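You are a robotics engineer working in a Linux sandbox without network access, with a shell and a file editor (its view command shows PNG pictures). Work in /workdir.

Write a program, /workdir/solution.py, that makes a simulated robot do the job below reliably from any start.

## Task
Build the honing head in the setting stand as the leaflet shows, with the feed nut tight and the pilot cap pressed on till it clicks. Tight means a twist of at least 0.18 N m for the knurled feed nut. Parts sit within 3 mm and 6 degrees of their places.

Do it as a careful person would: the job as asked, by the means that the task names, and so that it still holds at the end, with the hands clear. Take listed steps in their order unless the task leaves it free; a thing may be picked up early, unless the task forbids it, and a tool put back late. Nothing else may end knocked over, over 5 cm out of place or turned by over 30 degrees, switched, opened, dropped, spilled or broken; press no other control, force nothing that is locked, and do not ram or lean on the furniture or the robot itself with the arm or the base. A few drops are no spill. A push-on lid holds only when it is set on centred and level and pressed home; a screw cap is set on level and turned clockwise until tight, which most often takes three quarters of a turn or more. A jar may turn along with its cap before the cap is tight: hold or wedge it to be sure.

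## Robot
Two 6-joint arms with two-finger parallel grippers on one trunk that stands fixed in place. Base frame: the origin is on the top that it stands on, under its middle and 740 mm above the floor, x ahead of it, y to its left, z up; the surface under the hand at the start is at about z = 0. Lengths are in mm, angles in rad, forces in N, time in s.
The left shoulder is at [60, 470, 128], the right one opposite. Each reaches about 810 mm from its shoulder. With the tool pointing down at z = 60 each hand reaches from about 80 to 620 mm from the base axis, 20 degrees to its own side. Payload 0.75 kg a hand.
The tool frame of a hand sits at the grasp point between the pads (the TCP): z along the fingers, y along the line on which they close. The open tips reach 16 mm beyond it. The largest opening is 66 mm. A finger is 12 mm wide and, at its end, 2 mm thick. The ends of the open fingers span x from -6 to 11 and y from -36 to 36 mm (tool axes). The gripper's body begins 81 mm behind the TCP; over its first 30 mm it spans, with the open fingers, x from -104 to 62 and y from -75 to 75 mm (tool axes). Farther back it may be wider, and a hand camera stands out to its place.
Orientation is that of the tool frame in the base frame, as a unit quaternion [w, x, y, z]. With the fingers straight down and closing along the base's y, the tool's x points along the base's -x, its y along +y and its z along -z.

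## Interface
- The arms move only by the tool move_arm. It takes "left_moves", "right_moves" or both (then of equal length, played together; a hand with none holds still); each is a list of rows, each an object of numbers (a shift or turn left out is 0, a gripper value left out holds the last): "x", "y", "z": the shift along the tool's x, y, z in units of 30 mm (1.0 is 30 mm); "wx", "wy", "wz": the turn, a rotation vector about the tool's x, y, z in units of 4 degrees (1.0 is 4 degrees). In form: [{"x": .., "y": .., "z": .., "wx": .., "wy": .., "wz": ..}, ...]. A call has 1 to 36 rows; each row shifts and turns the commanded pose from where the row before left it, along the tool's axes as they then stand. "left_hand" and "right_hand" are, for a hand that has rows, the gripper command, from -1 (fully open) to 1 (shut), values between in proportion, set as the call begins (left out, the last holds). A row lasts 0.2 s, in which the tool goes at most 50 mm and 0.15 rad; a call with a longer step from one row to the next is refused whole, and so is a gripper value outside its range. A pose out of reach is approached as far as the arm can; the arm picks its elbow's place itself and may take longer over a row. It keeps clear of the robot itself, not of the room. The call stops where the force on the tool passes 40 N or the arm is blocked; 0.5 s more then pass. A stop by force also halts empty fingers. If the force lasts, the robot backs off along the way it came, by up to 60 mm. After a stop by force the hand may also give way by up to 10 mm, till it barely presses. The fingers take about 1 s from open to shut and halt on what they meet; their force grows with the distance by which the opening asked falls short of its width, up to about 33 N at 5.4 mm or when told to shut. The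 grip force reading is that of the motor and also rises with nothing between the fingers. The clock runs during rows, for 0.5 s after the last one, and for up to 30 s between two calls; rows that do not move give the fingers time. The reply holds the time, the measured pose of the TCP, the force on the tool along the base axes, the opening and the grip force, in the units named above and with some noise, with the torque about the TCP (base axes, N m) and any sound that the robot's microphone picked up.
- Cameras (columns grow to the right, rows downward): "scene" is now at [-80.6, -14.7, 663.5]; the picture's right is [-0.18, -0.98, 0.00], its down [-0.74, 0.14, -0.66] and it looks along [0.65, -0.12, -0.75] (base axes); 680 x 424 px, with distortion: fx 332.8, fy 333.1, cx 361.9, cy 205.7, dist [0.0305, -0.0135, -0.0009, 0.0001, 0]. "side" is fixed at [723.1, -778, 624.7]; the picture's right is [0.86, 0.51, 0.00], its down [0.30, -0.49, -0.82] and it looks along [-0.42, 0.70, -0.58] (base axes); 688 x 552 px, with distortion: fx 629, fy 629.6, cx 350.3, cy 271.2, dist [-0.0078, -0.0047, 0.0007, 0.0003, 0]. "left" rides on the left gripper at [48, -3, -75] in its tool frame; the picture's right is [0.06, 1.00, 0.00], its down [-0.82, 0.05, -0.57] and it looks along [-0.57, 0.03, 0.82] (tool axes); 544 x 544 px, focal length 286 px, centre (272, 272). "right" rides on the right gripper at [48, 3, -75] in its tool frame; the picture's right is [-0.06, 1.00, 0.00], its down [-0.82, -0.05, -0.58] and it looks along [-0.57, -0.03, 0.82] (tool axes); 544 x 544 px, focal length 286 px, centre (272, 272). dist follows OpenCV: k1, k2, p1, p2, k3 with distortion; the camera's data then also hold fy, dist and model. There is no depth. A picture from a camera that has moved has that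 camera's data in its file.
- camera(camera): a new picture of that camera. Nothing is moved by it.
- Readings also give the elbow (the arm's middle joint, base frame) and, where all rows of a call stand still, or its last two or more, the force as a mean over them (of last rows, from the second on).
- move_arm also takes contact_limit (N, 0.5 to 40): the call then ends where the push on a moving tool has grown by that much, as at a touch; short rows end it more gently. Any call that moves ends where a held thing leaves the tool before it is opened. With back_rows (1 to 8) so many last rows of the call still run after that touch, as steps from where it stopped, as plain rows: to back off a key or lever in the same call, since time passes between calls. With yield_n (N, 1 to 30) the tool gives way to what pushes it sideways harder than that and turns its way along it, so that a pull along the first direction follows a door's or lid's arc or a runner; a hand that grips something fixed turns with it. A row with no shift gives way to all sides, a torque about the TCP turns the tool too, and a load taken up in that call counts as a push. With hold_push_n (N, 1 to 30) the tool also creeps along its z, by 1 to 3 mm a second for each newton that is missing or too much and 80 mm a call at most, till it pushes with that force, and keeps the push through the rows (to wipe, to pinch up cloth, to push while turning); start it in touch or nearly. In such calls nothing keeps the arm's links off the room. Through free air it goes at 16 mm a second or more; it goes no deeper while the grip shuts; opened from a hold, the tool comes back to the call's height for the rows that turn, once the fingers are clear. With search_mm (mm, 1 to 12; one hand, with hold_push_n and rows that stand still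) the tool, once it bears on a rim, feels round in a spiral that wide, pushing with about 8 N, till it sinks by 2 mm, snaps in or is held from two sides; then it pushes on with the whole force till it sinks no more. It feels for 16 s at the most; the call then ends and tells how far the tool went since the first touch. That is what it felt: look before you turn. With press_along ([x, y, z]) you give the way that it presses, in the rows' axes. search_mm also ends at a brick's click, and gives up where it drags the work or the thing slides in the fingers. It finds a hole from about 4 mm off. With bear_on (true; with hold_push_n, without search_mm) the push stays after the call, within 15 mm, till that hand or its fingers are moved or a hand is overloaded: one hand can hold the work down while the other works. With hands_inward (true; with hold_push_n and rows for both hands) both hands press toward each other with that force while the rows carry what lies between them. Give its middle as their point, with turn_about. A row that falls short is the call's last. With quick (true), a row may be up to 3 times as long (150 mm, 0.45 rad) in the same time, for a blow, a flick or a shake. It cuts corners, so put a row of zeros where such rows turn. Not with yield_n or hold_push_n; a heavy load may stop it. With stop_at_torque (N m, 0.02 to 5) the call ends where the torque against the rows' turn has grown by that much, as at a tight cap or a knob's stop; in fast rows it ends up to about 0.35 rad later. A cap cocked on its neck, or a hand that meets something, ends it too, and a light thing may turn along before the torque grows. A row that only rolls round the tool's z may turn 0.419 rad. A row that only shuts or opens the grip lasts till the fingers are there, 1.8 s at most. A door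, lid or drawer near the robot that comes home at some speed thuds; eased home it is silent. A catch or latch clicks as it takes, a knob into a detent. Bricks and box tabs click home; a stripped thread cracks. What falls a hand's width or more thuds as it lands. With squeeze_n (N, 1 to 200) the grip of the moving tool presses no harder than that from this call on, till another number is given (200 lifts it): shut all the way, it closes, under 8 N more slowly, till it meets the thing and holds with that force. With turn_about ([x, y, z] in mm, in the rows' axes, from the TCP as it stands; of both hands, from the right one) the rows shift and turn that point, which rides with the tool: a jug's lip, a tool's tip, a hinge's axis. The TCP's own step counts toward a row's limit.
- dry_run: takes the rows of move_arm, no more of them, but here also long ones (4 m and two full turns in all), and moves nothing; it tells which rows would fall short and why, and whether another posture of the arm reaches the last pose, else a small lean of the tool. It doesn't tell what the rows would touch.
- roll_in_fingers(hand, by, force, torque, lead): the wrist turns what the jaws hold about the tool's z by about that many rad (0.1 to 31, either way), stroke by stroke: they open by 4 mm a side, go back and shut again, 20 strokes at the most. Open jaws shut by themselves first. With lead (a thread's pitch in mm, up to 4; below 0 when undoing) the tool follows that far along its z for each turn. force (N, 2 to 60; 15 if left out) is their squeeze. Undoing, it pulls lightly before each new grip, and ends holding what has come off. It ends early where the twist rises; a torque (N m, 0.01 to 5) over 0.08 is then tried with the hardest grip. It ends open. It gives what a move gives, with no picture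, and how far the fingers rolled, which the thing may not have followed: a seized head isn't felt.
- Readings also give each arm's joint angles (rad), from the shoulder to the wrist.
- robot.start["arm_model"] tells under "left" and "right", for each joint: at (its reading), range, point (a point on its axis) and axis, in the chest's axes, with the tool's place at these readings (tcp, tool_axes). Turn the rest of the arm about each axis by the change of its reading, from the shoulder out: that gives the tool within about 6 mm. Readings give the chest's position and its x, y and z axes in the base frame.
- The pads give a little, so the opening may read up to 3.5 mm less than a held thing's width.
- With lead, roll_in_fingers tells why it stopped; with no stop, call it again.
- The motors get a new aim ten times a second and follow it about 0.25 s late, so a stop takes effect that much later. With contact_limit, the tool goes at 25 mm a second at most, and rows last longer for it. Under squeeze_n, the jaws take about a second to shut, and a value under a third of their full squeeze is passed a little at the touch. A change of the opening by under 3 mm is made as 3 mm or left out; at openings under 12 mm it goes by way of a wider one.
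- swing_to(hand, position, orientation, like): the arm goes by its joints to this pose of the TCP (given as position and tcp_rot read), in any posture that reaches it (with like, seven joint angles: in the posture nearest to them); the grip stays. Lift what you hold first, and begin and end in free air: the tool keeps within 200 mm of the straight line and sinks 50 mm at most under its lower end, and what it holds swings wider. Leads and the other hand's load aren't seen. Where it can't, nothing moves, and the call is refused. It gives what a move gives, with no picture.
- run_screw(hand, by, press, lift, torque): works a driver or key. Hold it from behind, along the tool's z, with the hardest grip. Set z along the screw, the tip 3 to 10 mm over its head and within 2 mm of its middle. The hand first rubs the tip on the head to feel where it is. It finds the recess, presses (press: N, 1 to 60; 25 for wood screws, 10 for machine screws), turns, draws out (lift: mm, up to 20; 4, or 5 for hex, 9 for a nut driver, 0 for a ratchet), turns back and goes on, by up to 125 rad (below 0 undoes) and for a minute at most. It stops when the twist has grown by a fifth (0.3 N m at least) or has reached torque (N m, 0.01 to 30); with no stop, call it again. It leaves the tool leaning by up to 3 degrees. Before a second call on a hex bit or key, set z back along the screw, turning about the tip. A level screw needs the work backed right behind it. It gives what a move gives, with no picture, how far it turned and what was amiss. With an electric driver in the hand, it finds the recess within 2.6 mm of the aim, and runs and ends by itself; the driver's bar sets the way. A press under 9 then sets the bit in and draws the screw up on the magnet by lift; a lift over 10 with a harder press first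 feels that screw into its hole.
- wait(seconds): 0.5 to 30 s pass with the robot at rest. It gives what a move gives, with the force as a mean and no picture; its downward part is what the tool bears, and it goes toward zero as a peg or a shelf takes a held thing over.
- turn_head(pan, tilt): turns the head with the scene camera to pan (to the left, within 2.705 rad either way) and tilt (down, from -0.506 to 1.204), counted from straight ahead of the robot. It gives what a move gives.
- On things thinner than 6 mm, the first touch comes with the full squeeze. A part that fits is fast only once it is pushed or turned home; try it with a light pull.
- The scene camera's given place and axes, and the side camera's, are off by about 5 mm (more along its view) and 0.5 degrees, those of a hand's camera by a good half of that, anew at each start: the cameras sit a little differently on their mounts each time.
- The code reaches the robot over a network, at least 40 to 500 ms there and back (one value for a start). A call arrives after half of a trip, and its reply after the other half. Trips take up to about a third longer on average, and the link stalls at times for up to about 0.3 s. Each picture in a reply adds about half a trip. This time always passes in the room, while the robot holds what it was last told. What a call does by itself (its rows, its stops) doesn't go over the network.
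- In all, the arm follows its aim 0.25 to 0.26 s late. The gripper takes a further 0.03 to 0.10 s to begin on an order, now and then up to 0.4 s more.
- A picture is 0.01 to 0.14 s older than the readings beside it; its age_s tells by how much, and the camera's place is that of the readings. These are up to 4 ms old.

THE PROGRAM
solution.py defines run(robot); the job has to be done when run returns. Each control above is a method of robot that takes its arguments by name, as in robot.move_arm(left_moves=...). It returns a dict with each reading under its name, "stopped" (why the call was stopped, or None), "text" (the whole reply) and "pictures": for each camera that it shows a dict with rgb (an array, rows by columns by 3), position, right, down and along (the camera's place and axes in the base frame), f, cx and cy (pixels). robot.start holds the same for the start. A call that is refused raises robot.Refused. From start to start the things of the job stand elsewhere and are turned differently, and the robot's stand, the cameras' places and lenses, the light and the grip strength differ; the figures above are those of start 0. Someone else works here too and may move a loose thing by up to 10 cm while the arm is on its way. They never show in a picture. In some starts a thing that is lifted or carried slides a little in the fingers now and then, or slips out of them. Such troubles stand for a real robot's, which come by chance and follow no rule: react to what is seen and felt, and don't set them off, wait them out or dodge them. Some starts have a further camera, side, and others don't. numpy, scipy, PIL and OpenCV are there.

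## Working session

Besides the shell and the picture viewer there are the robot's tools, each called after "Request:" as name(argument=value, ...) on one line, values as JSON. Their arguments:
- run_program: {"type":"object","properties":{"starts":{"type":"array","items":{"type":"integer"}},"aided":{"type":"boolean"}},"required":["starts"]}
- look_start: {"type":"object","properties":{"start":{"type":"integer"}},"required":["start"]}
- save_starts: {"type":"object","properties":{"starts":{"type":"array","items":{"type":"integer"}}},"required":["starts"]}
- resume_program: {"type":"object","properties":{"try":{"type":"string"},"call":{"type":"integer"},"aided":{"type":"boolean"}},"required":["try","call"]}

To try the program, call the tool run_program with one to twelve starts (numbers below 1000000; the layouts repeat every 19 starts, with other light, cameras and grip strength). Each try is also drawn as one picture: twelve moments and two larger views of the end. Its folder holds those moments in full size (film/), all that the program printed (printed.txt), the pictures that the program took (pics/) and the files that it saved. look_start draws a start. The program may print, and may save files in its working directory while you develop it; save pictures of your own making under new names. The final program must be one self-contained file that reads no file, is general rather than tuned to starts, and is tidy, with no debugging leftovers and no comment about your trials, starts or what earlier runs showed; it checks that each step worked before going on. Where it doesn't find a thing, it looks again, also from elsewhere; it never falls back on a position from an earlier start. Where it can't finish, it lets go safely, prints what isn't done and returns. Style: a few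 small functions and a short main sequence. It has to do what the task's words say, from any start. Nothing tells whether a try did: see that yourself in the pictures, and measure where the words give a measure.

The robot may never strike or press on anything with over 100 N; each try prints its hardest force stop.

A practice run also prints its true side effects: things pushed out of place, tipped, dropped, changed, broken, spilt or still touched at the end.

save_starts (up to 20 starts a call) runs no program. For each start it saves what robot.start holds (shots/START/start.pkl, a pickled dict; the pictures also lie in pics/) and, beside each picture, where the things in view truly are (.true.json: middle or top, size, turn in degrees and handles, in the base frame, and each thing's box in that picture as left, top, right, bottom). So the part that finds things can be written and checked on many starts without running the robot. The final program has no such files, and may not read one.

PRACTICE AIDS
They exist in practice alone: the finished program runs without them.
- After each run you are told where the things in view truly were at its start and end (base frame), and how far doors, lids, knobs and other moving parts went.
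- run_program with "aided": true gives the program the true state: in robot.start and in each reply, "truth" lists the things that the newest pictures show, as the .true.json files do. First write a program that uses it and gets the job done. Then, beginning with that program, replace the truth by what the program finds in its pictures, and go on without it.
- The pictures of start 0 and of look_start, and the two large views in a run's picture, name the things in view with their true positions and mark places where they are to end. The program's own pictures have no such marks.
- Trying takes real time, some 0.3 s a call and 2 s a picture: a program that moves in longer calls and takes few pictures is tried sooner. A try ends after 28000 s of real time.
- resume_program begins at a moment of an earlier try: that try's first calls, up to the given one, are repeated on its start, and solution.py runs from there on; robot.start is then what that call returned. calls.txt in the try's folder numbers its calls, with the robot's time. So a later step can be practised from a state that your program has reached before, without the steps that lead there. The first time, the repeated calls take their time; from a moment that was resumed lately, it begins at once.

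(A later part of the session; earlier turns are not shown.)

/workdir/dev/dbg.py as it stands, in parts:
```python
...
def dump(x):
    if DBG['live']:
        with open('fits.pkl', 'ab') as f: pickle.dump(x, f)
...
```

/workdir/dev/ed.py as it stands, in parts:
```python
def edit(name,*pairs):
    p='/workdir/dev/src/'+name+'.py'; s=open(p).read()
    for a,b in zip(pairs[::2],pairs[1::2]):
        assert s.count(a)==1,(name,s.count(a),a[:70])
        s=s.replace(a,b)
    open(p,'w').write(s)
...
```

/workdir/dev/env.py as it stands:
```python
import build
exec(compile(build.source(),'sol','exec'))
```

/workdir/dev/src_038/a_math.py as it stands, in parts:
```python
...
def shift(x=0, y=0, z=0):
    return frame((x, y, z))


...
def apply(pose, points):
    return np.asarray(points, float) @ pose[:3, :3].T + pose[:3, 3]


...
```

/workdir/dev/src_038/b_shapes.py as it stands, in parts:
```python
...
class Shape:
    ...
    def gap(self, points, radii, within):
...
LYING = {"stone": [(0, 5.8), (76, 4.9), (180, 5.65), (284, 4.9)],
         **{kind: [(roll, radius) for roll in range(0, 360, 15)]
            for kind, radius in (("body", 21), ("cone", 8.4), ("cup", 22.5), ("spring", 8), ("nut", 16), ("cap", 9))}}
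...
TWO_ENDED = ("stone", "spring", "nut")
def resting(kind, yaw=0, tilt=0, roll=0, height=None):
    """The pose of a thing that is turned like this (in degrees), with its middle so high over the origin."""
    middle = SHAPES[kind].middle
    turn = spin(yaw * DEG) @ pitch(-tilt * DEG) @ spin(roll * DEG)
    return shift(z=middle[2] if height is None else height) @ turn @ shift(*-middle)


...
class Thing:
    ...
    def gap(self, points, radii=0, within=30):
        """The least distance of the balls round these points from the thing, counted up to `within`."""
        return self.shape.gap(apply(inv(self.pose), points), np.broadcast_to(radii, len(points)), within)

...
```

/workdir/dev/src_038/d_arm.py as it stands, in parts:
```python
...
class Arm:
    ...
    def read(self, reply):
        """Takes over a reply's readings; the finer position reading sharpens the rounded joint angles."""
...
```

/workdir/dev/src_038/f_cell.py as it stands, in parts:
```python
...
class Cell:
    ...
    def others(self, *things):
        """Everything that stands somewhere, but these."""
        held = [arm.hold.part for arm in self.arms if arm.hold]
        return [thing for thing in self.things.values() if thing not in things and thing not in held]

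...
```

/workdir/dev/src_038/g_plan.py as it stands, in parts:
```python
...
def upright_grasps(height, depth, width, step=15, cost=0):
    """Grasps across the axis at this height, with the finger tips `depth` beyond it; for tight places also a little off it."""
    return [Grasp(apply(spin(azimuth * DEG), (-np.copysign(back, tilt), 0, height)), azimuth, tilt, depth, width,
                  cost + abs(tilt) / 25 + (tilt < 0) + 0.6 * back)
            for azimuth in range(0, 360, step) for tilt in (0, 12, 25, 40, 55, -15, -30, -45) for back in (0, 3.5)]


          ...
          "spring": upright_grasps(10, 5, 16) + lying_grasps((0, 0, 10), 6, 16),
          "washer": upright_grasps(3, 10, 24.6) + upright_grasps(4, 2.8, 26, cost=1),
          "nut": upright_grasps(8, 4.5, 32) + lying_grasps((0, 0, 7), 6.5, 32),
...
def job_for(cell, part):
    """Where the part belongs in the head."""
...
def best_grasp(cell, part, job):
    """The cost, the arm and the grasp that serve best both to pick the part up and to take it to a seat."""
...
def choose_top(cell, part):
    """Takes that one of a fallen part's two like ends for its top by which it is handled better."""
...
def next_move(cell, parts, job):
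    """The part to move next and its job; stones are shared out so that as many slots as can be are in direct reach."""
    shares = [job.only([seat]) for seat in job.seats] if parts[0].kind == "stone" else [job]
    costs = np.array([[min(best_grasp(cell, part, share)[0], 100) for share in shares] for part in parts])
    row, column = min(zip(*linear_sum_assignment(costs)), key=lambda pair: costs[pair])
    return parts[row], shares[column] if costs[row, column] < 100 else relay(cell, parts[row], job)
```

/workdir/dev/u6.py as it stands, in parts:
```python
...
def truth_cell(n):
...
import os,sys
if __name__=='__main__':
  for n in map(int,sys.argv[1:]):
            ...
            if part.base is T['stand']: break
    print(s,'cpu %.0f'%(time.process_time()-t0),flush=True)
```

Request:
run_program(starts=[139,140,141,142,143,144,145,183,184,186,187,189], aided=true)

```text
start 139: the program ran to its end; ended at 902 s after 500 calls; force stops 0; side effects: none; picture: runs/038_start139/film.png
truly, at the start (base frame, mm): head body middle [200.0, 167.0, 78.0], turned 166.0 degrees; honing stone middle [290.0, 215.0, 37.0], turned 180.0 degrees; honing stone middle [290.0, 165.0, 37.0], turned 180.0 degrees; honing stone middle [290.0, 115.0, 37.0], turned 180.0 degrees; honing stone middle [290.0, 65.0, 37.0], turned 180.0 degrees; expander cone middle [361.0, -22.0, 25.0], turned 8.0 degrees; retaining cup middle [325.0, -194.0, 8.0], turned 35.0 degrees; feed spring middle [469.0, -240.0, 9.0], turned -51.0 degrees; thrust washer middle [400.0, -400.0, 21.0], turned -90.0 degrees; knurled feed nut middle [256.0, -269.0, 7.0], turned -27.0 degrees; pilot cap middle [349.0, -487.0, 9.0], turned 98.0 degrees; leaflet middle [639.0, 19.0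, 133.0], turned -96.0 degrees
truly, at the end (base frame, mm): head body middle [320.0, -100.0, 94.0], turned 177.0 degrees; honing stone middle [319.0, -118.0, 79.0], turned -93.0 degrees; honing stone middle [321.0, -82.0, 79.0], turned 87.0 degrees; honing stone middle [303.0, -99.0, 79.0], turned 177.0 degrees; honing stone middle [337.0, -101.0, 79.0], turned -3.0 degrees; expander cone middle [320.0, -100.0, 95.0], turned 5.0 degrees; retaining cup middle [320.0, -101.0, 108.0], turned -57.0 degrees; feed spring middle [319.0, -100.0, 129.0], turned -41.0 degrees; thrust washer middle [320.0, -100.0, 141.0], turned -47.0 degrees; knurled feed nut middle [320.0, -100.0, 151.0], turned -32.0 degrees; pilot cap middle [320.0, -100.0, 173.0], turned 159.0 degrees
done

start 140: the program ran to its end; ended at 1188 s after 626 calls; force stops 0; side effects: none; picture: runs/038_start140/film.png
truly, at the start (base frame, mm): head body middle [242.0, 136.0, 78.0], turned -26.0 degrees; honing stone middle [340.0, 215.0, 37.0], turned 180.0 degrees; honing stone middle [340.0, 165.0, 37.0], turned 180.0 degrees; honing stone middle [340.0, 115.0, 37.0], turned 180.0 degrees; honing stone middle [340.0, 65.0, 37.0], turned 180.0 degrees; expander cone middle [303.0, -224.0, 25.0], turned 0.0 degrees; retaining cup middle [168.0, -127.0, 8.0], turned 48.0 degrees; feed spring middle [383.0, -8.0, 9.0], turned -107.0 degrees; thrust washer middle [450.0, -400.0, 21.0], turned -90.0 degrees; knurled feed nut middle [165.0, -362.0, 7.0], turned 88.0 degrees; pilot cap middle [486.0, -133.0, 9.0], turned -171.0 degrees; leaflet middle [678.0, 21.0, 133.0], turned -92.0 degrees
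truly, at the end (base frame, mm): head body middle [370.0, -100.0, 94.0], turned -3.0 degrees; honing stone middle [369.0, -118.0, 79.0], turned -93.0 degrees; honing stone middle [388.0, -101.0, 79.0], turned -2.0 degrees; honing stone middle [371.0, -82.0, 79.0], turned 88.0 degrees; honing stone middle [353.0, -99.0, 79.0], turned 178.0 degrees; expander cone middle [370.0, -100.0, 95.0], turned 157.0 degrees; retaining cup middle [369.0, -100.0, 108.0], turned 20.0 degrees; feed spring middle [370.0, -100.0, 129.0], turned -117.0 degrees; thrust washer middle [370.0, -100.0, 141.0], turned -63.0 degrees; knurled feed nut middle [370.0, -100.0, 151.0], turned 126.0 degrees; pilot cap middle [370.0, -100.0, 172.0], turned -155.0 degrees
setting in the cone: stopped in row 5 (right hand): the held thing left the tool; the commanded pose is now the measured one
setting in the cone: no grasp fits it
done

start 141: the program ran to its end; ended at 908 s after 545 calls; force stops 0; side effects: none; picture: runs/038_start141/film.png
truly, at the start (base frame, mm): head body middle [131.0, 72.0, 78.0], turned 38.0 degrees; honing stone middle [190.0, 265.0, 37.0], turned -180.0 degrees; honing stone middle [190.0, 215.0, 37.0], turned -180.0 degrees; honing stone middle [190.0, 165.0, 37.0], turned -180.0 degrees; honing stone middle [190.0, 115.0, 37.0], turned -180.0 degrees; expander cone middle [292.0, -113.0, 25.0], turned -63.0 degrees; retaining cup middle [89.0, -117.0, 8.0], turned 64.0 degrees; feed spring middle [78.0, -188.0, 9.0], turned 51.0 degrees; thrust washer middle [300.0, -350.0, 21.0], turned -90.0 degrees; knurled feed nut middle [-11.0, -86.0, 7.0], turned 140.0 degrees; pilot cap middle [381.0, -220.0, 9.0], turned 58.0 degrees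; leaflet middle [537.0, 3.0, 133.0], turned -97.0 degrees
truly, at the end (base frame, mm): head body middle [220.0, -50.0, 94.0], turned 87.0 degrees; honing stone middle [219.0, -67.0, 79.0], turned -93.0 degrees; honing stone middle [237.0, -51.0, 79.0], turned -3.0 degrees; honing stone middle [203.0, -49.0, 79.0], turned 177.0 degrees; honing stone middle [221.0, -32.0, 79.0], turned 88.0 degrees; expander cone middle [220.0, -50.0, 95.0], turned -35.0 degrees; retaining cup middle [220.0, -51.0, 108.0], turned 15.0 degrees; feed spring middle [220.0, -50.0, 129.0], turned 33.0 degrees; thrust washer middle [220.0, -50.0, 141.0], turned 59.0 degrees; knurled feed nut middle [220.0, -50.0, 151.0], turned -108.0 degrees; pilot cap middle [220.0, -50.0, 172.0], turned 87.0 degrees
setting in the washer: the fingers did not close on it
done

start 142: the program ran to its end; ended at 904 s after 603 calls; force stops 0; side effects: none; picture: runs/038_start142/film.png
truly, at the start (base frame, mm): head body middle [278.0, -75.0, 78.0], turned -53.0 degrees; honing stone middle [340.0, 215.0, 37.0], turned 180.0 degrees; honing stone middle [340.0, 165.0, 37.0], turned 180.0 degrees; honing stone middle [340.0, 115.0, 37.0], turned 180.0 degrees; honing stone middle [340.0, 65.0, 37.0], turned 180.0 degrees; expander cone middle [336.0, -444.0, 25.0], turned 16.0 degrees; retaining cup middle [451.0, -70.0, 8.0], turned 14.0 degrees; feed spring middle [288.0, -148.0, 9.0], turned -79.0 degrees; thrust washer middle [450.0, -400.0, 21.0], turned -90.0 degrees; knurled feed nut middle [510.0, -255.0, 7.0], turned -22.0 degrees; pilot cap middle [280.0, -418.0, 9.0], turned 64.0 degrees; leaflet middle [666.0, -153.0, 133.0], turned -89.0 degrees
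truly, at the end (base frame, mm): head body middle [370.0, -100.0, 94.0], turned -3.0 degrees; honing stone middle [369.0, -118.0, 79.0], turned -93.0 degrees; honing stone middle [387.0, -101.0, 79.0], turned -2.0 degrees; honing stone middle [371.0, -83.0, 79.0], turned 87.0 degrees; honing stone middle [352.0, -99.0, 79.0], turned 178.0 degrees; expander cone middle [370.0, -100.0, 95.0], turned 73.0 degrees; retaining cup middle [370.0, -100.0, 108.0], turned 66.0 degrees; feed spring middle [369.0, -100.0, 129.0], turned -112.0 degrees; thrust washer middle [369.0, -100.0, 141.0], turned -64.0 degrees; knurled feed nut middle [370.0, -100.0, 151.0], turned -73.0 degrees; pilot cap middle [370.0, -100.0, 172.0], turned 101.0 degrees
done

start 143: the program ran to its end; ended at 890 s after 532 calls; force stops 0; side effects: none; picture: runs/038_start143/film.png
truly, at the start (base frame, mm): head body middle [362.0, 154.0, 78.0], turned -11.0 degrees; honing stone middle [290.0, 215.0, 37.0], turned -180.0 degrees; honing stone middle [290.0, 165.0, 37.0], turned -180.0 degrees; honing stone middle [290.0, 115.0, 37.0], turned -180.0 degrees; honing stone middle [290.0, 65.0, 37.0], turned -180.0 degrees; expander cone middle [384.0, -285.0, 31.0], turned -95.0 degrees; retaining cup middle [124.0, -44.0, 8.0], turned -30.0 degrees; feed spring middle [413.0, -192.0, 9.0], turned -51.0 degrees; thrust washer middle [403.0, -367.0, 9.0], turned -95.0 degrees; knurled feed nut middle [491.0, -415.0, 7.0], turned 175.0 degrees; pilot cap middle [195.0, -304.0, 9.0], turned -159.0 degrees; leaflet middle [648.0, 8.0, 133.0], turned -90.0 degrees
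truly, at the end (base frame, mm): head body middle [320.0, -100.0, 94.0], turned -93.0 degrees; honing stone middle [319.0, -117.0, 79.0], turned -93.0 degrees; honing stone middle [321.0, -82.0, 79.0], turned 87.0 degrees; honing stone middle [302.0, -99.0, 79.0], turned 177.0 degrees; honing stone middle [338.0, -101.0, 79.0], turned -3.0 degrees; expander cone middle [320.0, -100.0, 95.0], turned -68.0 degrees; retaining cup middle [320.0, -101.0, 108.0], turned -60.0 degrees; feed spring middle [320.0, -100.0, 129.0], turned -39.0 degrees; thrust washer middle [320.0, -99.0, 141.0], turned -85.0 degrees; knurled feed nut middle [320.0, -100.0, 151.0], turned -178.0 degrees; pilot cap middle [320.0, -100.0, 172.0], turned -146.0 degrees
setting in the cup: it is not where it was seen
done

start 144: the program ran to its end; ended at 1046 s after 540 calls; force stops 0; side effects: none; picture: runs/038_start144/film.png
truly, at the start (base frame, mm): head body middle [76.0, -140.0, 78.0], turned 53.0 degrees; honing stone middle [190.0, 215.0, 37.0], turned -180.0 degrees; honing stone middle [190.0, 165.0, 37.0], turned -180.0 degrees; honing stone middle [190.0, 115.0, 37.0], turned -180.0 degrees; honing stone middle [190.0, 65.0, 37.0], turned -180.0 degrees; expander cone middle [188.0, -328.0, 25.0], turned 113.0 degrees; retaining cup middle [339.0, -28.0, 8.0], turned 131.0 degrees; feed spring middle [196.0, -170.0, 9.0], turned 79.0 degrees; thrust washer middle [300.0, -400.0, 21.0], turned -90.0 degrees; knurled feed nut middle [212.0, -255.0, 7.0], turned -83.0 degrees; pilot cap middle [150.0, -152.0, 9.0], turned -171.0 degrees; leaflet middle [531.0, -213.0, 133.0], turned -88.0 degrees
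truly, at the end (base frame, mm): head body middle [220.0, -100.0, 94.0], turned 87.0 degrees; honing stone middle [219.0, -118.0, 79.0], turned -92.0 degrees; honing stone middle [202.0, -99.0, 79.0], turned 177.0 degrees; honing stone middle [221.0, -82.0, 79.0], turned 87.0 degrees; honing stone middle [238.0, -101.0, 79.0], turned -3.0 degrees; expander cone middle [220.0, -100.0, 95.0], turned 145.0 degrees; retaining cup middle [220.0, -101.0, 108.0], turned 113.0 degrees; feed spring middle [220.0, -101.0, 129.0], turned 57.0 degrees; thrust washer middle [220.0, -101.0, 141.0], turned -46.0 degrees; knurled feed nut middle [220.0, -100.0, 151.0], turned -100.0 degrees; pilot cap middle [220.0, -100.0, 172.0], turned 71.0 degrees; leaflet middle [531.0, -213.0, 133.0], turned -88.0 degrees
setting in the cap: it is not where it was seen
done

start 145: the program ran to its end; ended at 910 s after 524 calls; force stops 0; side effects: none; picture: runs/038_start145/film.png
truly, at the start (base frame, mm): head body middle [58.0, 144.0, 78.0], turned 57.0 degrees; honing stone middle [240.0, 215.0, 37.0], turned -180.0 degrees; honing stone middle [240.0, 165.0, 37.0], turned -180.0 degrees; honing stone middle [240.0, 115.0, 37.0], turned -180.0 degrees; honing stone middle [240.0, 65.0, 37.0], turned -180.0 degrees; expander cone middle [432.0, -122.0, 25.0], turned 4.0 degrees; retaining cup middle [66.0, -274.0, 8.0], turned 7.0 degrees; feed spring middle [324.0, -206.0, 9.0], turned -47.0 degrees; thrust washer middle [348.0, -345.0, 17.0], turned -85.0 degrees; knurled feed nut middle [429.0, -251.0, 7.0], turned -113.0 degrees; pilot cap middle [234.0, -255.0, 9.0], turned 16.0 degrees; leaflet middle [612.0, -4.0, 133.0], turned -89.0 degrees
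truly, at the end (base frame, mm): head body middle [270.0, -100.0, 94.0], turned 87.0 degrees; honing stone middle [269.0, -118.0, 79.0], turned -93.0 degrees; honing stone middle [271.0, -83.0, 79.0], turned 87.0 degrees; honing stone middle [253.0, -99.0, 79.0], turned 177.0 degrees; honing stone middle [288.0, -101.0, 79.0], turned -3.0 degrees; expander cone middle [270.0, -100.0, 95.0], turned 16.0 degrees; retaining cup middle [270.0, -100.0, 108.0], turned -41.0 degrees; feed spring middle [270.0, -101.0, 129.0], turned -35.0 degrees; thrust washer middle [270.0, -100.0, 141.0], turned 66.0 degrees; knurled feed nut middle [270.0, -100.0, 151.0], turned -123.0 degrees; pilot cap middle [270.0, -100.0, 172.0], turned 32.0 degrees
done

start 183: the program ran to its end; ended at 829 s after 523 calls; force stops 0; side effects: none; picture: runs/038_start183/film.png
truly, at the start (base frame, mm): head body middle [58.0, 144.0, 78.0], turned 57.0 degrees; honing stone middle [240.0, 215.0, 37.0], turned -180.0 degrees; honing stone middle [240.0, 165.0, 37.0], turned -180.0 degrees; honing stone middle [240.0, 115.0, 37.0], turned -180.0 degrees; honing stone middle [240.0, 65.0, 37.0], turned -180.0 degrees; expander cone middle [432.0, -122.0, 25.0], turned 4.0 degrees; retaining cup middle [66.0, -274.0, 8.0], turned 7.0 degrees; feed spring middle [324.0, -206.0, 9.0], turned -47.0 degrees; thrust washer middle [348.0, -345.0, 17.0], turned -85.0 degrees; knurled feed nut middle [429.0, -251.0, 7.0], turned -113.0 degrees; pilot cap middle [234.0, -255.0, 9.0], turned 16.0 degrees; leaflet middle [612.0, -4.0, 133.0], turned -89.0 degrees
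truly, at the end (base frame, mm): head body middle [270.0, -100.0, 94.0], turned 87.0 degrees; honing stone middle [269.0, -117.0, 79.0], turned -93.0 degrees; honing stone middle [271.0, -82.0, 79.0], turned 87.0 degrees; honing stone middle [253.0, -99.0, 79.0], turned 177.0 degrees; honing stone middle [287.0, -101.0, 79.0], turned -3.0 degrees; expander cone middle [270.0, -100.0, 95.0], turned 16.0 degrees; retaining cup middle [269.0, -100.0, 108.0], turned -90.0 degrees; feed spring middle [270.0, -100.0, 129.0], turned -36.0 degrees; thrust washer middle [270.0, -100.0, 141.0], turned 70.0 degrees; knurled feed nut middle [270.0, -100.0, 151.0], turned -121.0 degrees; pilot cap middle [270.0, -100.0, 173.0], turned 32.0 degrees
setting in the cup: it is not where it was seen
done

start 184: the program ran to its end; ended at 1049 s after 547 calls; force stops 0; side effects: none; picture: runs/038_start184/film.png
truly, at the start (base frame, mm): head body middle [90.0, 32.0, 78.0], turned 50.0 degrees; honing stone middle [240.0, 215.0, 37.0], turned 180.0 degrees; honing stone middle [240.0, 165.0, 37.0], turned 180.0 degrees; honing stone middle [240.0, 115.0, 37.0], turned 180.0 degrees; honing stone middle [240.0, 65.0, 37.0], turned 180.0 degrees; expander cone middle [321.0, -28.0, 25.0], turned -20.0 degrees; retaining cup middle [389.0, -103.0, 8.0], turned 30.0 degrees; feed spring middle [201.0, -43.0, 9.0], turned -160.0 degrees; thrust washer middle [351.0, -352.0, 15.0], turned -97.0 degrees; knurled feed nut middle [365.0, -177.0, 7.0], turned -178.0 degrees; pilot cap middle [259.0, -183.0, 9.0], turned 85.0 degrees; leaflet middle [597.0, -127.0, 133.0], turned -85.0 degrees
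truly, at the end (base frame, mm): head body middle [270.0, -100.0, 94.0], turned 87.0 degrees; honing stone middle [269.0, -117.0, 79.0], turned -93.0 degrees; honing stone middle [252.0, -99.0, 79.0], turned 177.0 degrees; honing stone middle [271.0, -82.0, 79.0], turned 87.0 degrees; honing stone middle [288.0, -101.0, 79.0], turned -3.0 degrees; expander cone middle [270.0, -100.0, 95.0], turned -21.0 degrees; retaining cup middle [270.0, -101.0, 108.0], turned 24.0 degrees; feed spring middle [271.0, -100.0, 129.0], turned 61.0 degrees; thrust washer middle [270.0, -100.0, 141.0], turned -49.0 degrees; knurled feed nut middle [270.0, -100.0, 151.0], turned 158.0 degrees; pilot cap middle [270.0, -100.0, 172.0], turned -155.0 degrees
setting in the washer: stopped in row 14 (right hand): the held thing left the tool; the commanded pose is now the measured one
done

start 186: the program ran to its end; ended at 836 s after 598 calls; force stops 0; side effects: none; picture: runs/038_start186/film.png
truly, at the start (base frame, mm): head body middle [245.0, -125.0, 78.0], turned 54.0 degrees; honing stone middle [190.0, 265.0, 37.0], turned -180.0 degrees; honing stone middle [190.0, 215.0, 37.0], turned -180.0 degrees; honing stone middle [190.0, 165.0, 37.0], turned -180.0 degrees; honing stone middle [190.0, 115.0, 37.0], turned -180.0 degrees; expander cone middle [152.0, -78.0, 25.0], turned -40.0 degrees; retaining cup middle [525.0, -250.0, 8.0], turned 140.0 degrees; feed spring middle [178.0, -363.0, 9.0], turned 124.0 degrees; thrust washer middle [296.0, -328.0, 9.0], turned -89.0 degrees; knurled feed nut middle [427.0, -192.0, 7.0], turned -93.0 degrees; pilot cap middle [306.0, -149.0, 9.0], turned 71.0 degrees; leaflet middle [457.0, 78.0, 133.0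], turned -83.0 degrees
truly, at the end (base frame, mm): head body middle [220.0, -50.0, 94.0], turned 87.0 degrees; honing stone middle [219.0, -68.0, 79.0], turned -93.0 degrees; honing stone middle [237.0, -51.0, 79.0], turned -3.0 degrees; honing stone middle [221.0, -32.0, 79.0], turned 87.0 degrees; honing stone middle [203.0, -49.0, 79.0], turned 177.0 degrees; expander cone middle [220.0, -50.0, 95.0], turned -132.0 degrees; retaining cup middle [220.0, -50.0, 108.0], turned 153.0 degrees; feed spring middle [220.0, -51.0, 129.0], turned -81.0 degrees; thrust washer middle [220.0, -50.0, 141.0], turned -75.0 degrees; knurled feed nut middle [220.0, -50.0, 151.0], turned 40.0 degrees; pilot cap middle [220.0, -50.0, 172.0], turned 84.0 degrees
done

start 187: the program ran to its end; ended at 862 s after 518 calls; force stops 0; side effects: none; picture: runs/038_start187/film.png
truly, at the start (base frame, mm): head body middle [433.0, 20.0, 78.0], turned 67.0 degrees; honing stone middle [240.0, 265.0, 37.0], turned 180.0 degrees; honing stone middle [240.0, 215.0, 37.0], turned 180.0 degrees; honing stone middle [240.0, 165.0, 37.0], turned 180.0 degrees; honing stone middle [240.0, 115.0, 37.0], turned 180.0 degrees; expander cone middle [267.0, -346.0, 25.0], turned 142.0 degrees; retaining cup middle [243.0, -151.0, 8.0], turned 123.0 degrees; feed spring middle [178.0, -56.0, 9.0], turned 172.0 degrees; thrust washer middle [353.0, -334.0, 16.0], turned -94.0 degrees; knurled feed nut middle [207.0, -243.0, 7.0], turned 16.0 degrees; pilot cap middle [398.0, -227.0, 9.0], turned -76.0 degrees; leaflet middle [595.0, -31.0, 133.0], turned -93.0 degrees
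truly, at the end (base frame, mm): head body middle [270.0, -50.0, 94.0], turned -3.0 degrees; honing stone middle [287.0, -51.0, 79.0], turned -3.0 degrees; honing stone middle [269.0, -68.0, 79.0], turned -93.0 degrees; honing stone middle [252.0, -49.0, 79.0], turned 177.0 degrees; honing stone middle [271.0, -32.0, 79.0], turned 87.0 degrees; expander cone middle [270.0, -50.0, 95.0], turned 167.0 degrees; retaining cup middle [270.0, -51.0, 108.0], turned 135.0 degrees; feed spring middle [270.0, -50.0, 129.0], turned 78.0 degrees; thrust washer middle [270.0, -50.0, 141.0], turned -118.0 degrees; knurled feed nut middle [270.0, -50.0, 151.0], turned -9.0 degrees; pilot cap middle [270.0, -50.0, 172.0], turned -46.0 degrees
done

start 189: the program ran to its end; ended at 977 s after 515 calls; force stops 0; side effects: none; picture: runs/038_start189/film.png
truly, at the start (base frame, mm): head body middle [285.0, -12.0, 78.0], turned -89.0 degrees; honing stone middle [190.0, 265.0, 37.0], turned 180.0 degrees; honing stone middle [190.0, 215.0, 37.0], turned 180.0 degrees; honing stone middle [190.0, 165.0, 37.0], turned 180.0 degrees; honing stone middle [190.0, 115.0, 37.0], turned 180.0 degrees; expander cone middle [260.0, 46.0, 25.0], turned -66.0 degrees; retaining cup middle [66.0, -165.0, 8.0], turned -43.0 degrees; feed spring middle [325.0, -137.0, 9.0], turned 24.0 degrees; thrust washer middle [300.0, -350.0, 21.0], turned -90.0 degrees; knurled feed nut middle [348.0, -52.0, 7.0], turned 9.0 degrees; pilot cap middle [220.0, -285.0, 9.0], turned -96.0 degrees; leaflet middle [540.0, -47.0, 133.0], turned -92.0 degrees
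truly, at the end (base frame, mm): head body middle [220.0, -50.0, 94.0], turned -93.0 degrees; honing stone middle [219.0, -67.0, 79.0], turned -93.0 degrees; honing stone middle [238.0, -51.0, 79.0], turned -3.0 degrees; honing stone middle [221.0, -33.0, 79.0], turned 87.0 degrees; honing stone middle [203.0, -49.0, 79.0], turned 177.0 degrees; expander cone middle [220.0, -50.0, 95.0], turned -70.0 degrees; retaining cup middle [220.0, -50.0, 108.0], turned -90.0 degrees; feed spring middle [220.0, -51.0, 129.0], turned 37.0 degrees; thrust washer middle [220.0, -51.0, 141.0], turned -49.0 degrees; knurled feed nut middle [220.0, -50.0, 151.0], turned 0.0 degrees; pilot cap middle [220.0, -50.0, 172.0], turned -66.0 degrees
done
```

```bash
cd /workdir/dev; F() { grep -v "   fit\|glide\|travel\|lower\|sight\|stance\|^spotted\|^mount\|== trouble\|   roll\|   press\|hindrance\|TRUTH stone" ../runs/038_start$1/log.txt | sed 's/ cpu.*//' | cut -c1-150 | awk -v p="$2" -v m=$3 '$0~p{f=1} f{print; n++} n>m{exit}'; }; F 140 "left the tool" 34; echo; F 141 "grasp washer" 22; for s in 139 140 141 142 143 144 145 183 184 186 187 189; do echo -n "$s: "; grep -c BLOCKED ../runs/038_start$s/log.txt | tr '\n' ' '; grep "^tight" ../runs/038_start$s/log.txt | tr '\n' ' '; grep -c "heard: thud" ../runs/038_start$s/log.txt; done
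```

```text
   >> 254 move_arm stopped in row 5 (right hand): the held thing left the tool; the commanded pose is now the measured one
== TROUBLE stopped in row 5 (right hand): the held thing left the tool; the commanded pose is now the measured one | call 254 t 537.20
   grip 27.10 27.00 0.10
   grip 0 0.00 22.50
   grip 10.00 9.90 0.00
   TRUTH cone [([315.0, -177.0, 8.0], 28.0, 90)]
measured cone 0.76 [ 313.59 -180.56    8.37] [-0.46  0.89 -0.  ] None
   TRUTH cone [([315.0, -177.0, 8.0], 28.0, 90)]
== TROUBLE no grasp fits it | call 265 t 557.80
   grip 37.00 36.90 0.10
   grip 19.90 20.10 0.10
measured cone 0.78 [ 313.08 -181.03    8.37] [-0.46  0.89 -0.  ] None
   TRUTH cone [([315.0, -177.0, 8.0], 28.0, 90)]
grasp cone left 21.63 [ 0.49 -0.54 -0.68] 16.80 to body
   grip 30.80 31.00 0.10
   confirm 0.68 0.45
   TRUTH cone [([315.0, -177.0, 8.0], 28.0, 90)]
   grip 0 15.80 29.40
== cone picked | call 293 t 635.00
   TRUTH cone [([320.0, -173.0, 55.0], 30.0, 90)]
   TRUTH cone [([369.0, -101.0, 201.0], 153.0, 1)]
   grip 25.80 25.70 0.10
measured cone 0.63 [ 370.05 -104.41   94.38] [0. 0. 1.] stand
   TRUTH cone [([370.0, -100.0, 95.0], 159.0, 0)]
== setting in the cone | call 318 t 680.30
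measured cup 0.93 [ 167.47 -128.78    8.08] [-0. -0.  1.] None
   TRUTH cup [([168.0, -127.0, 8.0], 48.0, 0)]
grasp cup right 1.60 [ 0.  0. -1.] 45 to body
   grip 59 58.90 0.10
   confirm 0.71 0.87
   TRUTH cup [([168.0, -127.0, 8.0], 48.0, 0)]
   grip 0 44.30 28.70
== cup picked | call 335 t 715.20
   TRUTH cup [([168.0, -128.0, 56.0], 52.0, 1)]
   TRUTH cup [([371.0, -100.0, 125.0], 21.0, 0)]

grasp washer right 1.49 [-0. -0. -1.] 24.60 to body
   grip 38.60 38.90 0.00
   confirm 0.54 0.78
   TRUTH washer [([300.0, -350.0, 21.0], -90.0, 0)]
   grip 0 15.50 32.60
== TROUBLE the fingers did not close on it | call 331 t 583.50
   grip 26.60 26.60 0.10
   grip 25.50 25.50 0.00
   TRUTH washer [([299.0, -338.0, 17.0], -104.0, 51)]
measured washer 0.68 [ 288.56 -338.07   15.31] [-0.1   0.75  0.65] None
   TRUTH washer [([299.0, -338.0, 17.0], -104.0, 51)]
grasp washer right 3.39 [ 0.1  -0.75 -0.65] 26 to body
   grip 40 39.60 0.10
   confirm 0.58 0.82
   TRUTH washer [([299.0, -338.0, 17.0], -104.0, 51)]
   grip 0 24.40 33.00
== washer picked | call 351 t 617.20
   TRUTH washer [([298.0, -336.0, 71.0], -103.0, 50)]
   TRUTH washer [([220.0, -51.0, 183.0], 59.0, 1)]
   grip 34.40 34.40 0.10
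measured washer 0.79 [216.11 -48.67 140.54] [-0. -0.  1.] stand
   TRUTH washer [([220.0, -50.0, 141.0], 59.0, 0)]
== setting in the washer | call 373 t 645.90
139: 0 tight True 128.10 0
140: 0 tight True 128.04 0
141: 0 tight True 128.11 0
142: 3 tight True 128.09 0
143: 1 tight True 128.13 0
144: 1 tight True 128.07 0
145: 0 tight True 128.14 0
183: 1 tight True 128.10 0
184: 0 tight True 128.15 1
186: 0 tight True 128.13 0
187: 0 tight True 128.11 0
189: 0 tight True 128.08 0
```

```bash
cd /workdir/dev; ./seg.sh 38 141 'grasp washer right 1.49' 'TROUBLE' | cut -c1-150; grep -B12 "grasp washer right 1.49" ../runs/038_start141/log.txt | grep "measured washer\|TRUTH washer"; for r in 031 034 035 036 038; do for f in ../runs/${r}_*/log.txt; do grep -A14 "^grasp washer" $f | grep -m1 "grip 0 " | awk '{printf "%s ", $3}'; done; echo; done; sed -n '/^def fingers_shape/,/^def /p;/^def hand_balls/,/^def /p' src/b_shapes.py
```

```text
grasp washer right 1.49 [-0. -0. -1.] 24.60 to body
 grip 38.60 38.90 0.00
 fit #77 washer 0.54 130 [0.8 0.58 0.37] [0.02 -0.03 0.01]
 confirm 0.54 0.78
 TRUTH washer [([300.0, -350.0, 21.0], -90.0, 0)]
 glide [0.69 -0.2 1.53] [1.0, -0.6, 3.3]
 glide [0.23 0.72 0.74] [1.4, -0.5, 2.0]
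 glide [-0.37 0.23 0.06] [0.5, 0.9, 2.3]
 grip 0 15.50 32.60
== TROUBLE the fingers did not close on it | call 331 t 583.50
measured washer 0.83 [ 288.85 -350.8    20.97] [0. 0. 1.] None
   TRUTH washer [([300.0, -350.0, 21.0], -90.0, 0)]
24.40 24.40 24.80 24.50 24.70 24.40 24.70 24.50 22.90 
24.50 24.80 24.50 24.40 24.50 24.70 23.20 24.80 22.90 24.40 24.40 
24.50 22.80 24.80 23.00 24.70 24.60 24.50 24.60 24.80 24.70 22.70 24.40 
23.80 24.40 24.80 24.80 24.80 22.60 22.50 23.70 24.80 24.40 24.60 22.60 
23.00 24.50 15.50 24.50 24.90 24.40 24.70 24.40 24.30 24.80 24.50 
def fingers_shape(opening):
    shape = Shape(1)
    for side in (1, -1):
        corners = finger_corners(opening, side)
        for a, b in ((0, 1), (0, 4), (2, 6), (1, 2)):
            shape.line(corners[a], corners[b])
        shape.solid(corners[:8]).solid(corners[4:])
    return shape


def grid(xs, ys, zs):
def hand_balls(opening):
    """Middles and radii of balls that cover the hand, in the tool frame."""
    fingers = []
    for side in (1, -1):
        tip, knee, root = finger_corners(opening, side).reshape(3, 4, 3)
        for a, b, count in ((tip, knee, 11), (knee, root, 6)):
            for share in np.linspace(0, 1, count):
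                section = a + share * (b - a)
                fingers += [section + part * (np.roll(section, 1, 0) - section) for part in (0, 1 / 3, 2 / 3)]
    groups = ((np.vstack(fingers), 0),
              (grid((-22, 0, 22), np.linspace(-66, 66, 11), (-90, -104)), 13),
              (grid((38, 52), (-8, 8), (-80, -95)), 16),
              (grid(np.linspace(-90, -45, 4), (-14, 14), np.linspace(-97, -160, 5)), 20),
              (grid((0,), (0,), (-130, -155, -180, -205)), 48))
    return np.vstack([points for points, _ in groups]), np.concatenate([[radius] * len(points) for points, radius in groups])


POCKETS, POCKET_FLOOR, WALL = (-75, -25, 25, 75), 6, 445
SHAPES = {"table": Shape(1).box(-400, WALL - 25, -620, 620, -1, 0, ""),
          "stand": stand_shape(), "rack": rack_shape(), "holder": holder_shape(), "strip": strip_shape(),
          "leaflet": leaflet_shape(), "robot": robot_shape(), "body": body_shape(), "stone": stone_shape(),
          "cone": cone_shape(), "cup": cup_shape(),
          "spring": ring_shape(8, 18, (7.9, 16.9), (5.5, 17.6)), "washer": ring_shape(12.8, 6, (13, 5.4), (4.5, 5.6)),
          "nut": ring_shape(15.9, 14, (15.5, 13.8), (5.3, 14)), "cap": cap_shape()}
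FIXTURES = ("stand", "rack", "strip", "holder")
ROUND = ("cone", "cup", "spring", "washer", "nut", "cap")
SYMMETRY = {"body": 90, "stone": 360, **dict.fromkeys(FIXTURES, 180), **dict.fromkeys(ROUND, 15)}
LYING = {"stone": [(0, 5.8), (76, 4.9), (180, 5.65), (284, 4.9)],
         **{kind: [(roll, radius) for roll in range(0, 360, 15)]
            for kind, radius in (("body", 21), ("cone", 8.4), ("cup", 22.5), ("spring", 8), ("nut", 16), ("cap", 9))}}
LEANS = {"cup": (15, 35, 155), "washer": (15, 35), "nut": (15, 35)}
TWO_ENDED = ("stone", "spring", "nut")


def resting(kind, yaw=0, tilt=0, roll=0, height=None):
```

```bash
cd /workdir/dev; python3 - <<'E'
import glob,re
for f in sorted(glob.glob('../runs/03[14568]_*/log.txt')):
    L=open(f).read().split('\n')
    for i,l in enumerate(L):
        if l.startswith('grasp washer'):
            seg=L[i:i+60]; g=[k for k,x in enumerate(seg) if x.startswith('   grip 0 ')]
            if not g: continue
            g=g[0]; op=float(seg[g].split()[2])
            tr=[x for x in seg[:g] if 'TRUTH washer' in x]; ta=[x for x in seg[g:] if 'TRUTH washer' in x]
            gl=[x for x in seg[:g] if 'glide' in x][-1]
            if op<24.2 or 'start184' in f or 'start18' in f and '038' in f:
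                print(f[8:20].replace('start',''),l[13:60].replace(' to body',''),op,seg[g].split()[3],re.sub(r'\s+',' ',gl[9:].split('] [')[0]),re.sub(r'.*, ([\d.]+)\], \S+ (\d+).*',r'z\1 t\2',tr[-1]) if tr else '',re.sub(r'.*, ([\d.]+)\], \S+ (\d+).*',r'z\1 t\2',ta[0]) if ta else '')
E
```

```text
031_151 right 1.56 [ 0.  0. -1.] 24.60 22.9 29.40 [0.16 0.45 0.22 z21.0 t0 z74.0 t1
034_155 right 1.49 [-0.  0. -1.] 24.60 23.2 32.60 [ 0.07 0.01 -0.84 z21.0 t0 z74.0 t1
034_158 right 1.62 [ 0. -0. -1.] 24.60 22.9 21.30 [-0.56 -0.39 -1.13 z21.0 t0 z74.0 t0
035_160 right 1.52 [ 0. -0. -1.] 24.60 22.8 32.60 [-0.82 0.51 -0.24 z21.0 t0 z74.0 t1
035_163 right 1.51 [-0. -0. -1.] 24.60 23.0 21.80 [-0.39 -0.08 -0.16 z21.0 t0 z74.0 t1
035_171 right 1.62 [ 0.  0. -1.] 24.60 22.7 32.80 [-0.17 0.01 0.17 z21.0 t0 z73.0 t1
036_172 right 1.52 [-0. -0. -1.] 24.60 23.8 27.40 [ 0.07 0.62 -1.06 z21.0 t0 z72.0 t2
036_177 right 1.50 [ 0. -0. -1.] 24.60 22.6 33.60 [ 0.32 -0.3 -0.6  z21.0 t0 z74.0 t1
036_179 right 1.55 [ 0. -0. -1.] 24.60 22.5 33.20 [ 0.12 -0.1 -0.07 z21.0 t0 z76.0 t3
036_180 right 1.43 [-0.  0. -1.] 24.60 23.7 24.10 [ 0.07 0.4 -1.71 z21.0 t0 z74.0 t2
036_188 right 1.52 [-0.  0. -1.] 24.60 22.6 32.70 [ 0. -0.12 -2.15 z21.0 t0 z72.0 t1
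038_139 right 1.57 [-0.  0. -1.] 24.60 23.0 24.90 [0.12 0.2 0.07 z21.0 t0 z73.0 t0
038_141 right 1.49 [-0. -0. -1.] 24.60 15.5 32.60 [-0.37 0.23 0.06 z21.0 t0 z17.0 t51
038_183 right 4.12 [ 0.24  0.67 -0.71] 26 24.4 32.50 [ 0.12 0.17 -0.57 z17.0 t46 z68.0 t50
038_184 right 2.98 [-0.07  0.56 -0.83] 26 24.3 32.70 [-0.84 0.42 0.02 z15.0 t35 z65.0 t36
038_184 right 4.00 [-0. -0. -1.] 26 24.3 33.20 [-0.3 0.31 0.09 z3.0 t0 z54.0 t0
038_186 right 6.72 [ 0. -0. -1.] 26 24.6 23.30 [0.33 1.06 0.61 z9.0 t0 z59.0 t1
038_187 right 2.54 [-0.13 -0.56 -0.82] 26 24.8 33.20 [0.06 0.71 0.07 z16.0 t36 z68.0 t36
038_189 right 1.53 [ 0.  0. -1.] 24.60 24.5 28.20 [ 0.59 -0.55 0.65 z21.0 t0 z74.0 t0
```

```bash
cd /workdir/dev; python3 - <<'E'
from ed import *
edit('g_plan','upright_grasps(3, 10, 24.6)','upright_grasps(3, 6.5, 26)')
E
head -c 1500 u9.py; echo ------; head -c 1800 u10.py; echo -----; grep -n "def offline_cell" -A12 q10.py | cut -c1-220; sed -n '/^def resting/,/^class Thing/p' src/b_shapes.py
```

```text
from logs import *
import re
ims=[]
for r in ['24_124','24_116','24_128','24_114','24_131']:
    L=load(r); F=[x for x in L if x[0]=='fit' and x[2][0]=='stone' and x[8]>0.45]
    got=[]
    for zone in (lambda p:abs(p[2,3]-6)<1.5, lambda p:abs(p[2,3]-48.5)<1.5):
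        ids=[]
        for x in F:
            if zone(x[2][1]) and x[1] not in [i[0] for i in ids]: ids.append((x[1],x))
        got+=ids[:2]
    for i,x in got[:4]:
        v=view_of(L,i); v.pose=x[10]; v.blockers=[]; t=Thing('stone',x[6]); oth=[thing_of(o,v) for o in x[4]]
        c=v.project(apply(t.pose,(0,0,45))); h=max(25,int(32*v.scale_at(t.middle))); box=np.clip(np.r_[c-h,c+h],0,543).astype(int)
        a=overlay(v,[],size=190,box=box,label='%s %d'%(r[3:],i),gamma=0.75)
        logs=np.log(cv2.GaussianBlur(np.maximum(v.image,0),(0,0),0.6)+4); bare=v.silhouette([TABLE])*(1-v.silhouette(oth+[Thing('fingers',v.tool,fingers_shape(round(v.opening,1)))]))
        table=logs[::4,::4][bare[::4,::4]>0]; red,green,blue=cv2.split(logs-np.median(table[table[:,1]>=np.percentile(table[:,1],90)-0.5],0)); tint=red-green+0.03+1j*(blue-green-0.06)
        hue,width,least=HUES['stone']; e=np.exp(-0.5*(np.angle(tint*np.exp(-1j*hue*DEG))/(width*DEG))**2)*ramp(np.abs(tint),least,2*least)
        v.image=np.dstack([255*e]*3).astype(np.float32); ims+=[a,overlay(v,[],size=190,box=box,gamma=1)]
sheet(ims,8)
------
from rp import *
got=[]; env.say_stances=lambda part,st: got.extend(st)
yaw=lambda s:np.arctan2(s.thing.pose[1,0],s.thing.pose[0,0])/DEG
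for s in (124,116,128,114,131,115,118,119,122,126,129):
    r='24_%d'%s; L=load(r); P=pics_by_call(L); cell=cell_at(r,'body')
    ids=[i for n,i,c in P if n>=cell.call and c!='scene'][:2]; views=[hand_view(L,i,cell) for i in ids]; line='%d'%s
    S=[t for t in cell.others() if t.kind=='stone']; S.sort(key=lambda t:norm(views[0].project(t.middle)-272)+norm(views[1].project(t.middle)-272))
    for p in S[:2]:
        job=pockets_for(cell,p); got.clear()
        st=[x for x in seat_stances(p,job,job.seats) if norm((x.thing.middle-p.middle)[:2])<30]
        if not st: line+=' | -'; continue
        ok=measure(cell,p,views,st,False); g=sorted(got,key=lambda s:-s.score); o=[x for x in g if abs((yaw(x)-yaw(g[0])+180)%360-180)>30][0]
        line+=' | %d %4d %.2f c%.2f (%.2f c%.2f)'%(ok,yaw(g[0]),g[0].score,g[0].detail[-1],o.score,o.detail[-1])
    cell=cell_at(r,'again'); S=cell and [t for t in cell.others() if t.kind=='stone' and t.pose[2,3]>40]
    if S:
        i=[i for n,i,c in P if n<=cell.call][-1]; v=hand_view(L,i,cell); p=S[0]; job=job_for(cell,p); got.clear()
        measure(cell,p,[v],list(seat_stances(p,job,job.seats)),False); line+=' slot: '+' '.join('%.2f(c%.2f,z%.0f,%d)'%(x.score,x.detail[-1],x.thing.pose[2,3],yaw(x)) for x in sorted(got,key=lambda s:-s.score)[:4])
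    print(line,flush=True)
-----
3:def offline_cell(n):
4-    st=pickle.load(open(f'/workdir/shots/{n}/start.pkl','rb'))
5-    class R: start=st
6-    Arm.hindrance=lambda *a: 0
7-    cell=Cell(R); return cell
8-exec(open('truthcell.py').read())
9-def all_truth(n):
10-    import glob
11-    out=[]
12-    for f in glob.glob(f'/workdir/shots/{n}/pics/*.true.json'):
13-        for t in json.load(open(f))['things']:
14-            if not any(o['name']==t['name'] and o['centre']==t['centre'] for o in out): out.append(t)
15-    return out
def resting(kind, yaw=0, tilt=0, roll=0, height=None):
    """The pose of a thing that is turned like this (in degrees), with its middle so high over the origin."""
    middle = SHAPES[kind].middle
    turn = spin(yaw * DEG) @ pitch(-tilt * DEG) @ spin(roll * DEG)
    return shift(z=middle[2] if height is None else height) @ turn @ shift(*-middle)


def upright_poses(kind):
    """Poses in which a thing stands on its foot; the cup may also stand on its lid."""
    poses = [resting(kind, yaw) for yaw in range(-180, 180, 15) if -SYMMETRY[kind] <= 2 * yaw < SYMMETRY[kind]]
    return poses + [resting(kind, 0, 180)] * (kind == "cup")


def lying_poses(kind):
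    return [resting(kind, yaw, 90, roll, height) for roll, height in LYING.get(kind, ()) if roll < SYMMETRY[kind]
            for yaw in range(0, 360, 15)]


def leaning_poses(kind):
    """Poses in which one edge of a thing lies on something higher than what bears the other."""
    rolls = range(0, SYMMETRY[kind], 30 if kind == "body" else 90)
    poses = [resting(kind, yaw, tilt, roll, 0) for tilt in LEANS.get(kind, (25, 50, 72, 108))
             for roll in rolls for yaw in range(0, 360, 20)]
    return [shift(z=-apply(pose, SHAPES[kind].corners)[:, 2].min()) @ pose for pose in poses]


class Thing:
```

```bash
cd /workdir/dev; cat > z1.py <<'E'
from u6 import *
ORDER=['body','stone','cone','cup','spring','washer','nut','cap']
def staged(n,kind):
    cell=truth_cell(n); T=cell.things; cell.retrying=True; st=T['stand']
    for k in ORDER[:ORDER.index(kind)+(kind=='stone')]:
        ps=[t for t in cell.others() if t.kind==k]
        for p in ps[:2] if k==kind else ps:
            j=job_for(cell,p); p.pose=j.anchor.pose@j.seats[0]; p.base=st; p.exact=True
    part=[t for t in cell.others() if t.kind==kind and t.base is not st][0]; part.base=None; part.exact=True
    return cell,part
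def sample(cell,part,rng,near):
    kind=part.kind; fx=cell.things[near]
    while True:
        lie=kind in LYING and (kind in('stone','cone','body') or kind in('spring','cap') and rng.random()<0.7)
        if lie: roll,h=LYING[kind][rng.integers(len(LYING[kind]))]; pose=resting(kind,rng.uniform(0,360),90,roll,h)
        else: pose=resting(kind,rng.uniform(0,360))
        part.pose=shift(*fx.pose[:2,3]+rng.uniform(-170,170,2))@pose
        pts=apply(part.pose,part.shape.points)
        if 0<fx.gap(pts)<10 and all(t.gap(pts)>0 for t in cell.others(part)): return
if __name__=='__main__':
    rng=np.random.default_rng(int(sys.argv[1])); bad=[]
    for kind in sys.argv[3:]:
        s=kind+':'; t0=time.process_time()
        for i in range(int(sys.argv[2])):
            n=[0,2,1,6,17,3][i%6]; cell,part=staged(n,kind); sample(cell,part,rng,'stand')
            if kind in TWO_ENDED and part.pose[2,2]<0.7: choose_top(cell,part)
            pose=part.pose
            try:
                p,job=next_move(cell,[part],job_for(cell,part)); s+=' %.0f%s'%(best_grasp(cell,p,job)[0],job.anchor.kind[:2])
            except Failed: s+=' FAIL'; bad.append((n,kind,pose))
        print(s,'cpu %.0f'%(time.process_time()-t0),flush=True); pickle.dump(bad,open('bad_%s.pkl'%sys.argv[1],'wb'))
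E
export OMP_NUM_THREADS=1; (timeout 560 python3 z1.py 1 12 cone spring cap nut > o1.txt 2>&1 & timeout 560 python3 z1.py 2 12 cup washer stone body > o2.txt 2>&1; wait); cat o1.txt o2.txt
```

```text
cone: 13ro 9bo FAIL FAIL FAIL 8bo FAIL 12ro FAIL 16ro 11ro 9bo cpu 229
spring: 7bo 12bo 6bo 11bo FAIL 3bo 5bo 4bo FAIL FAIL 8bo 6bo cpu 100
cap: 6bo 17bo 5bo 9bo 9bo 7bo 5bo FAIL 2bo 9bo FAIL 6bo cpu 38
nut: 2bo 1bo 2bo 2bo 3bo 4bo 1bo 2bo 4bo 3bo 3bo 1bo cpu 13
cup: 2bo 2bo 2bo 4bo 2bo 2bo 2bo 4bo 1bo 2bo 2bo 2bo cpu 14
washer: 8bo 4bo 5bo 8bo FAIL 10bo 4bo 4bo 5bo 4bo 4bo 4bo cpu 43
stone: 3ra 18ro 6ra 5ra 6ra 16ra 7ra 14ro 6ra 9ra FAIL 9ra cpu 109
body: 5st 5st 7st 7st 5st 6st 5st 5st 5st 6ro 6st 9st cpu 21
```

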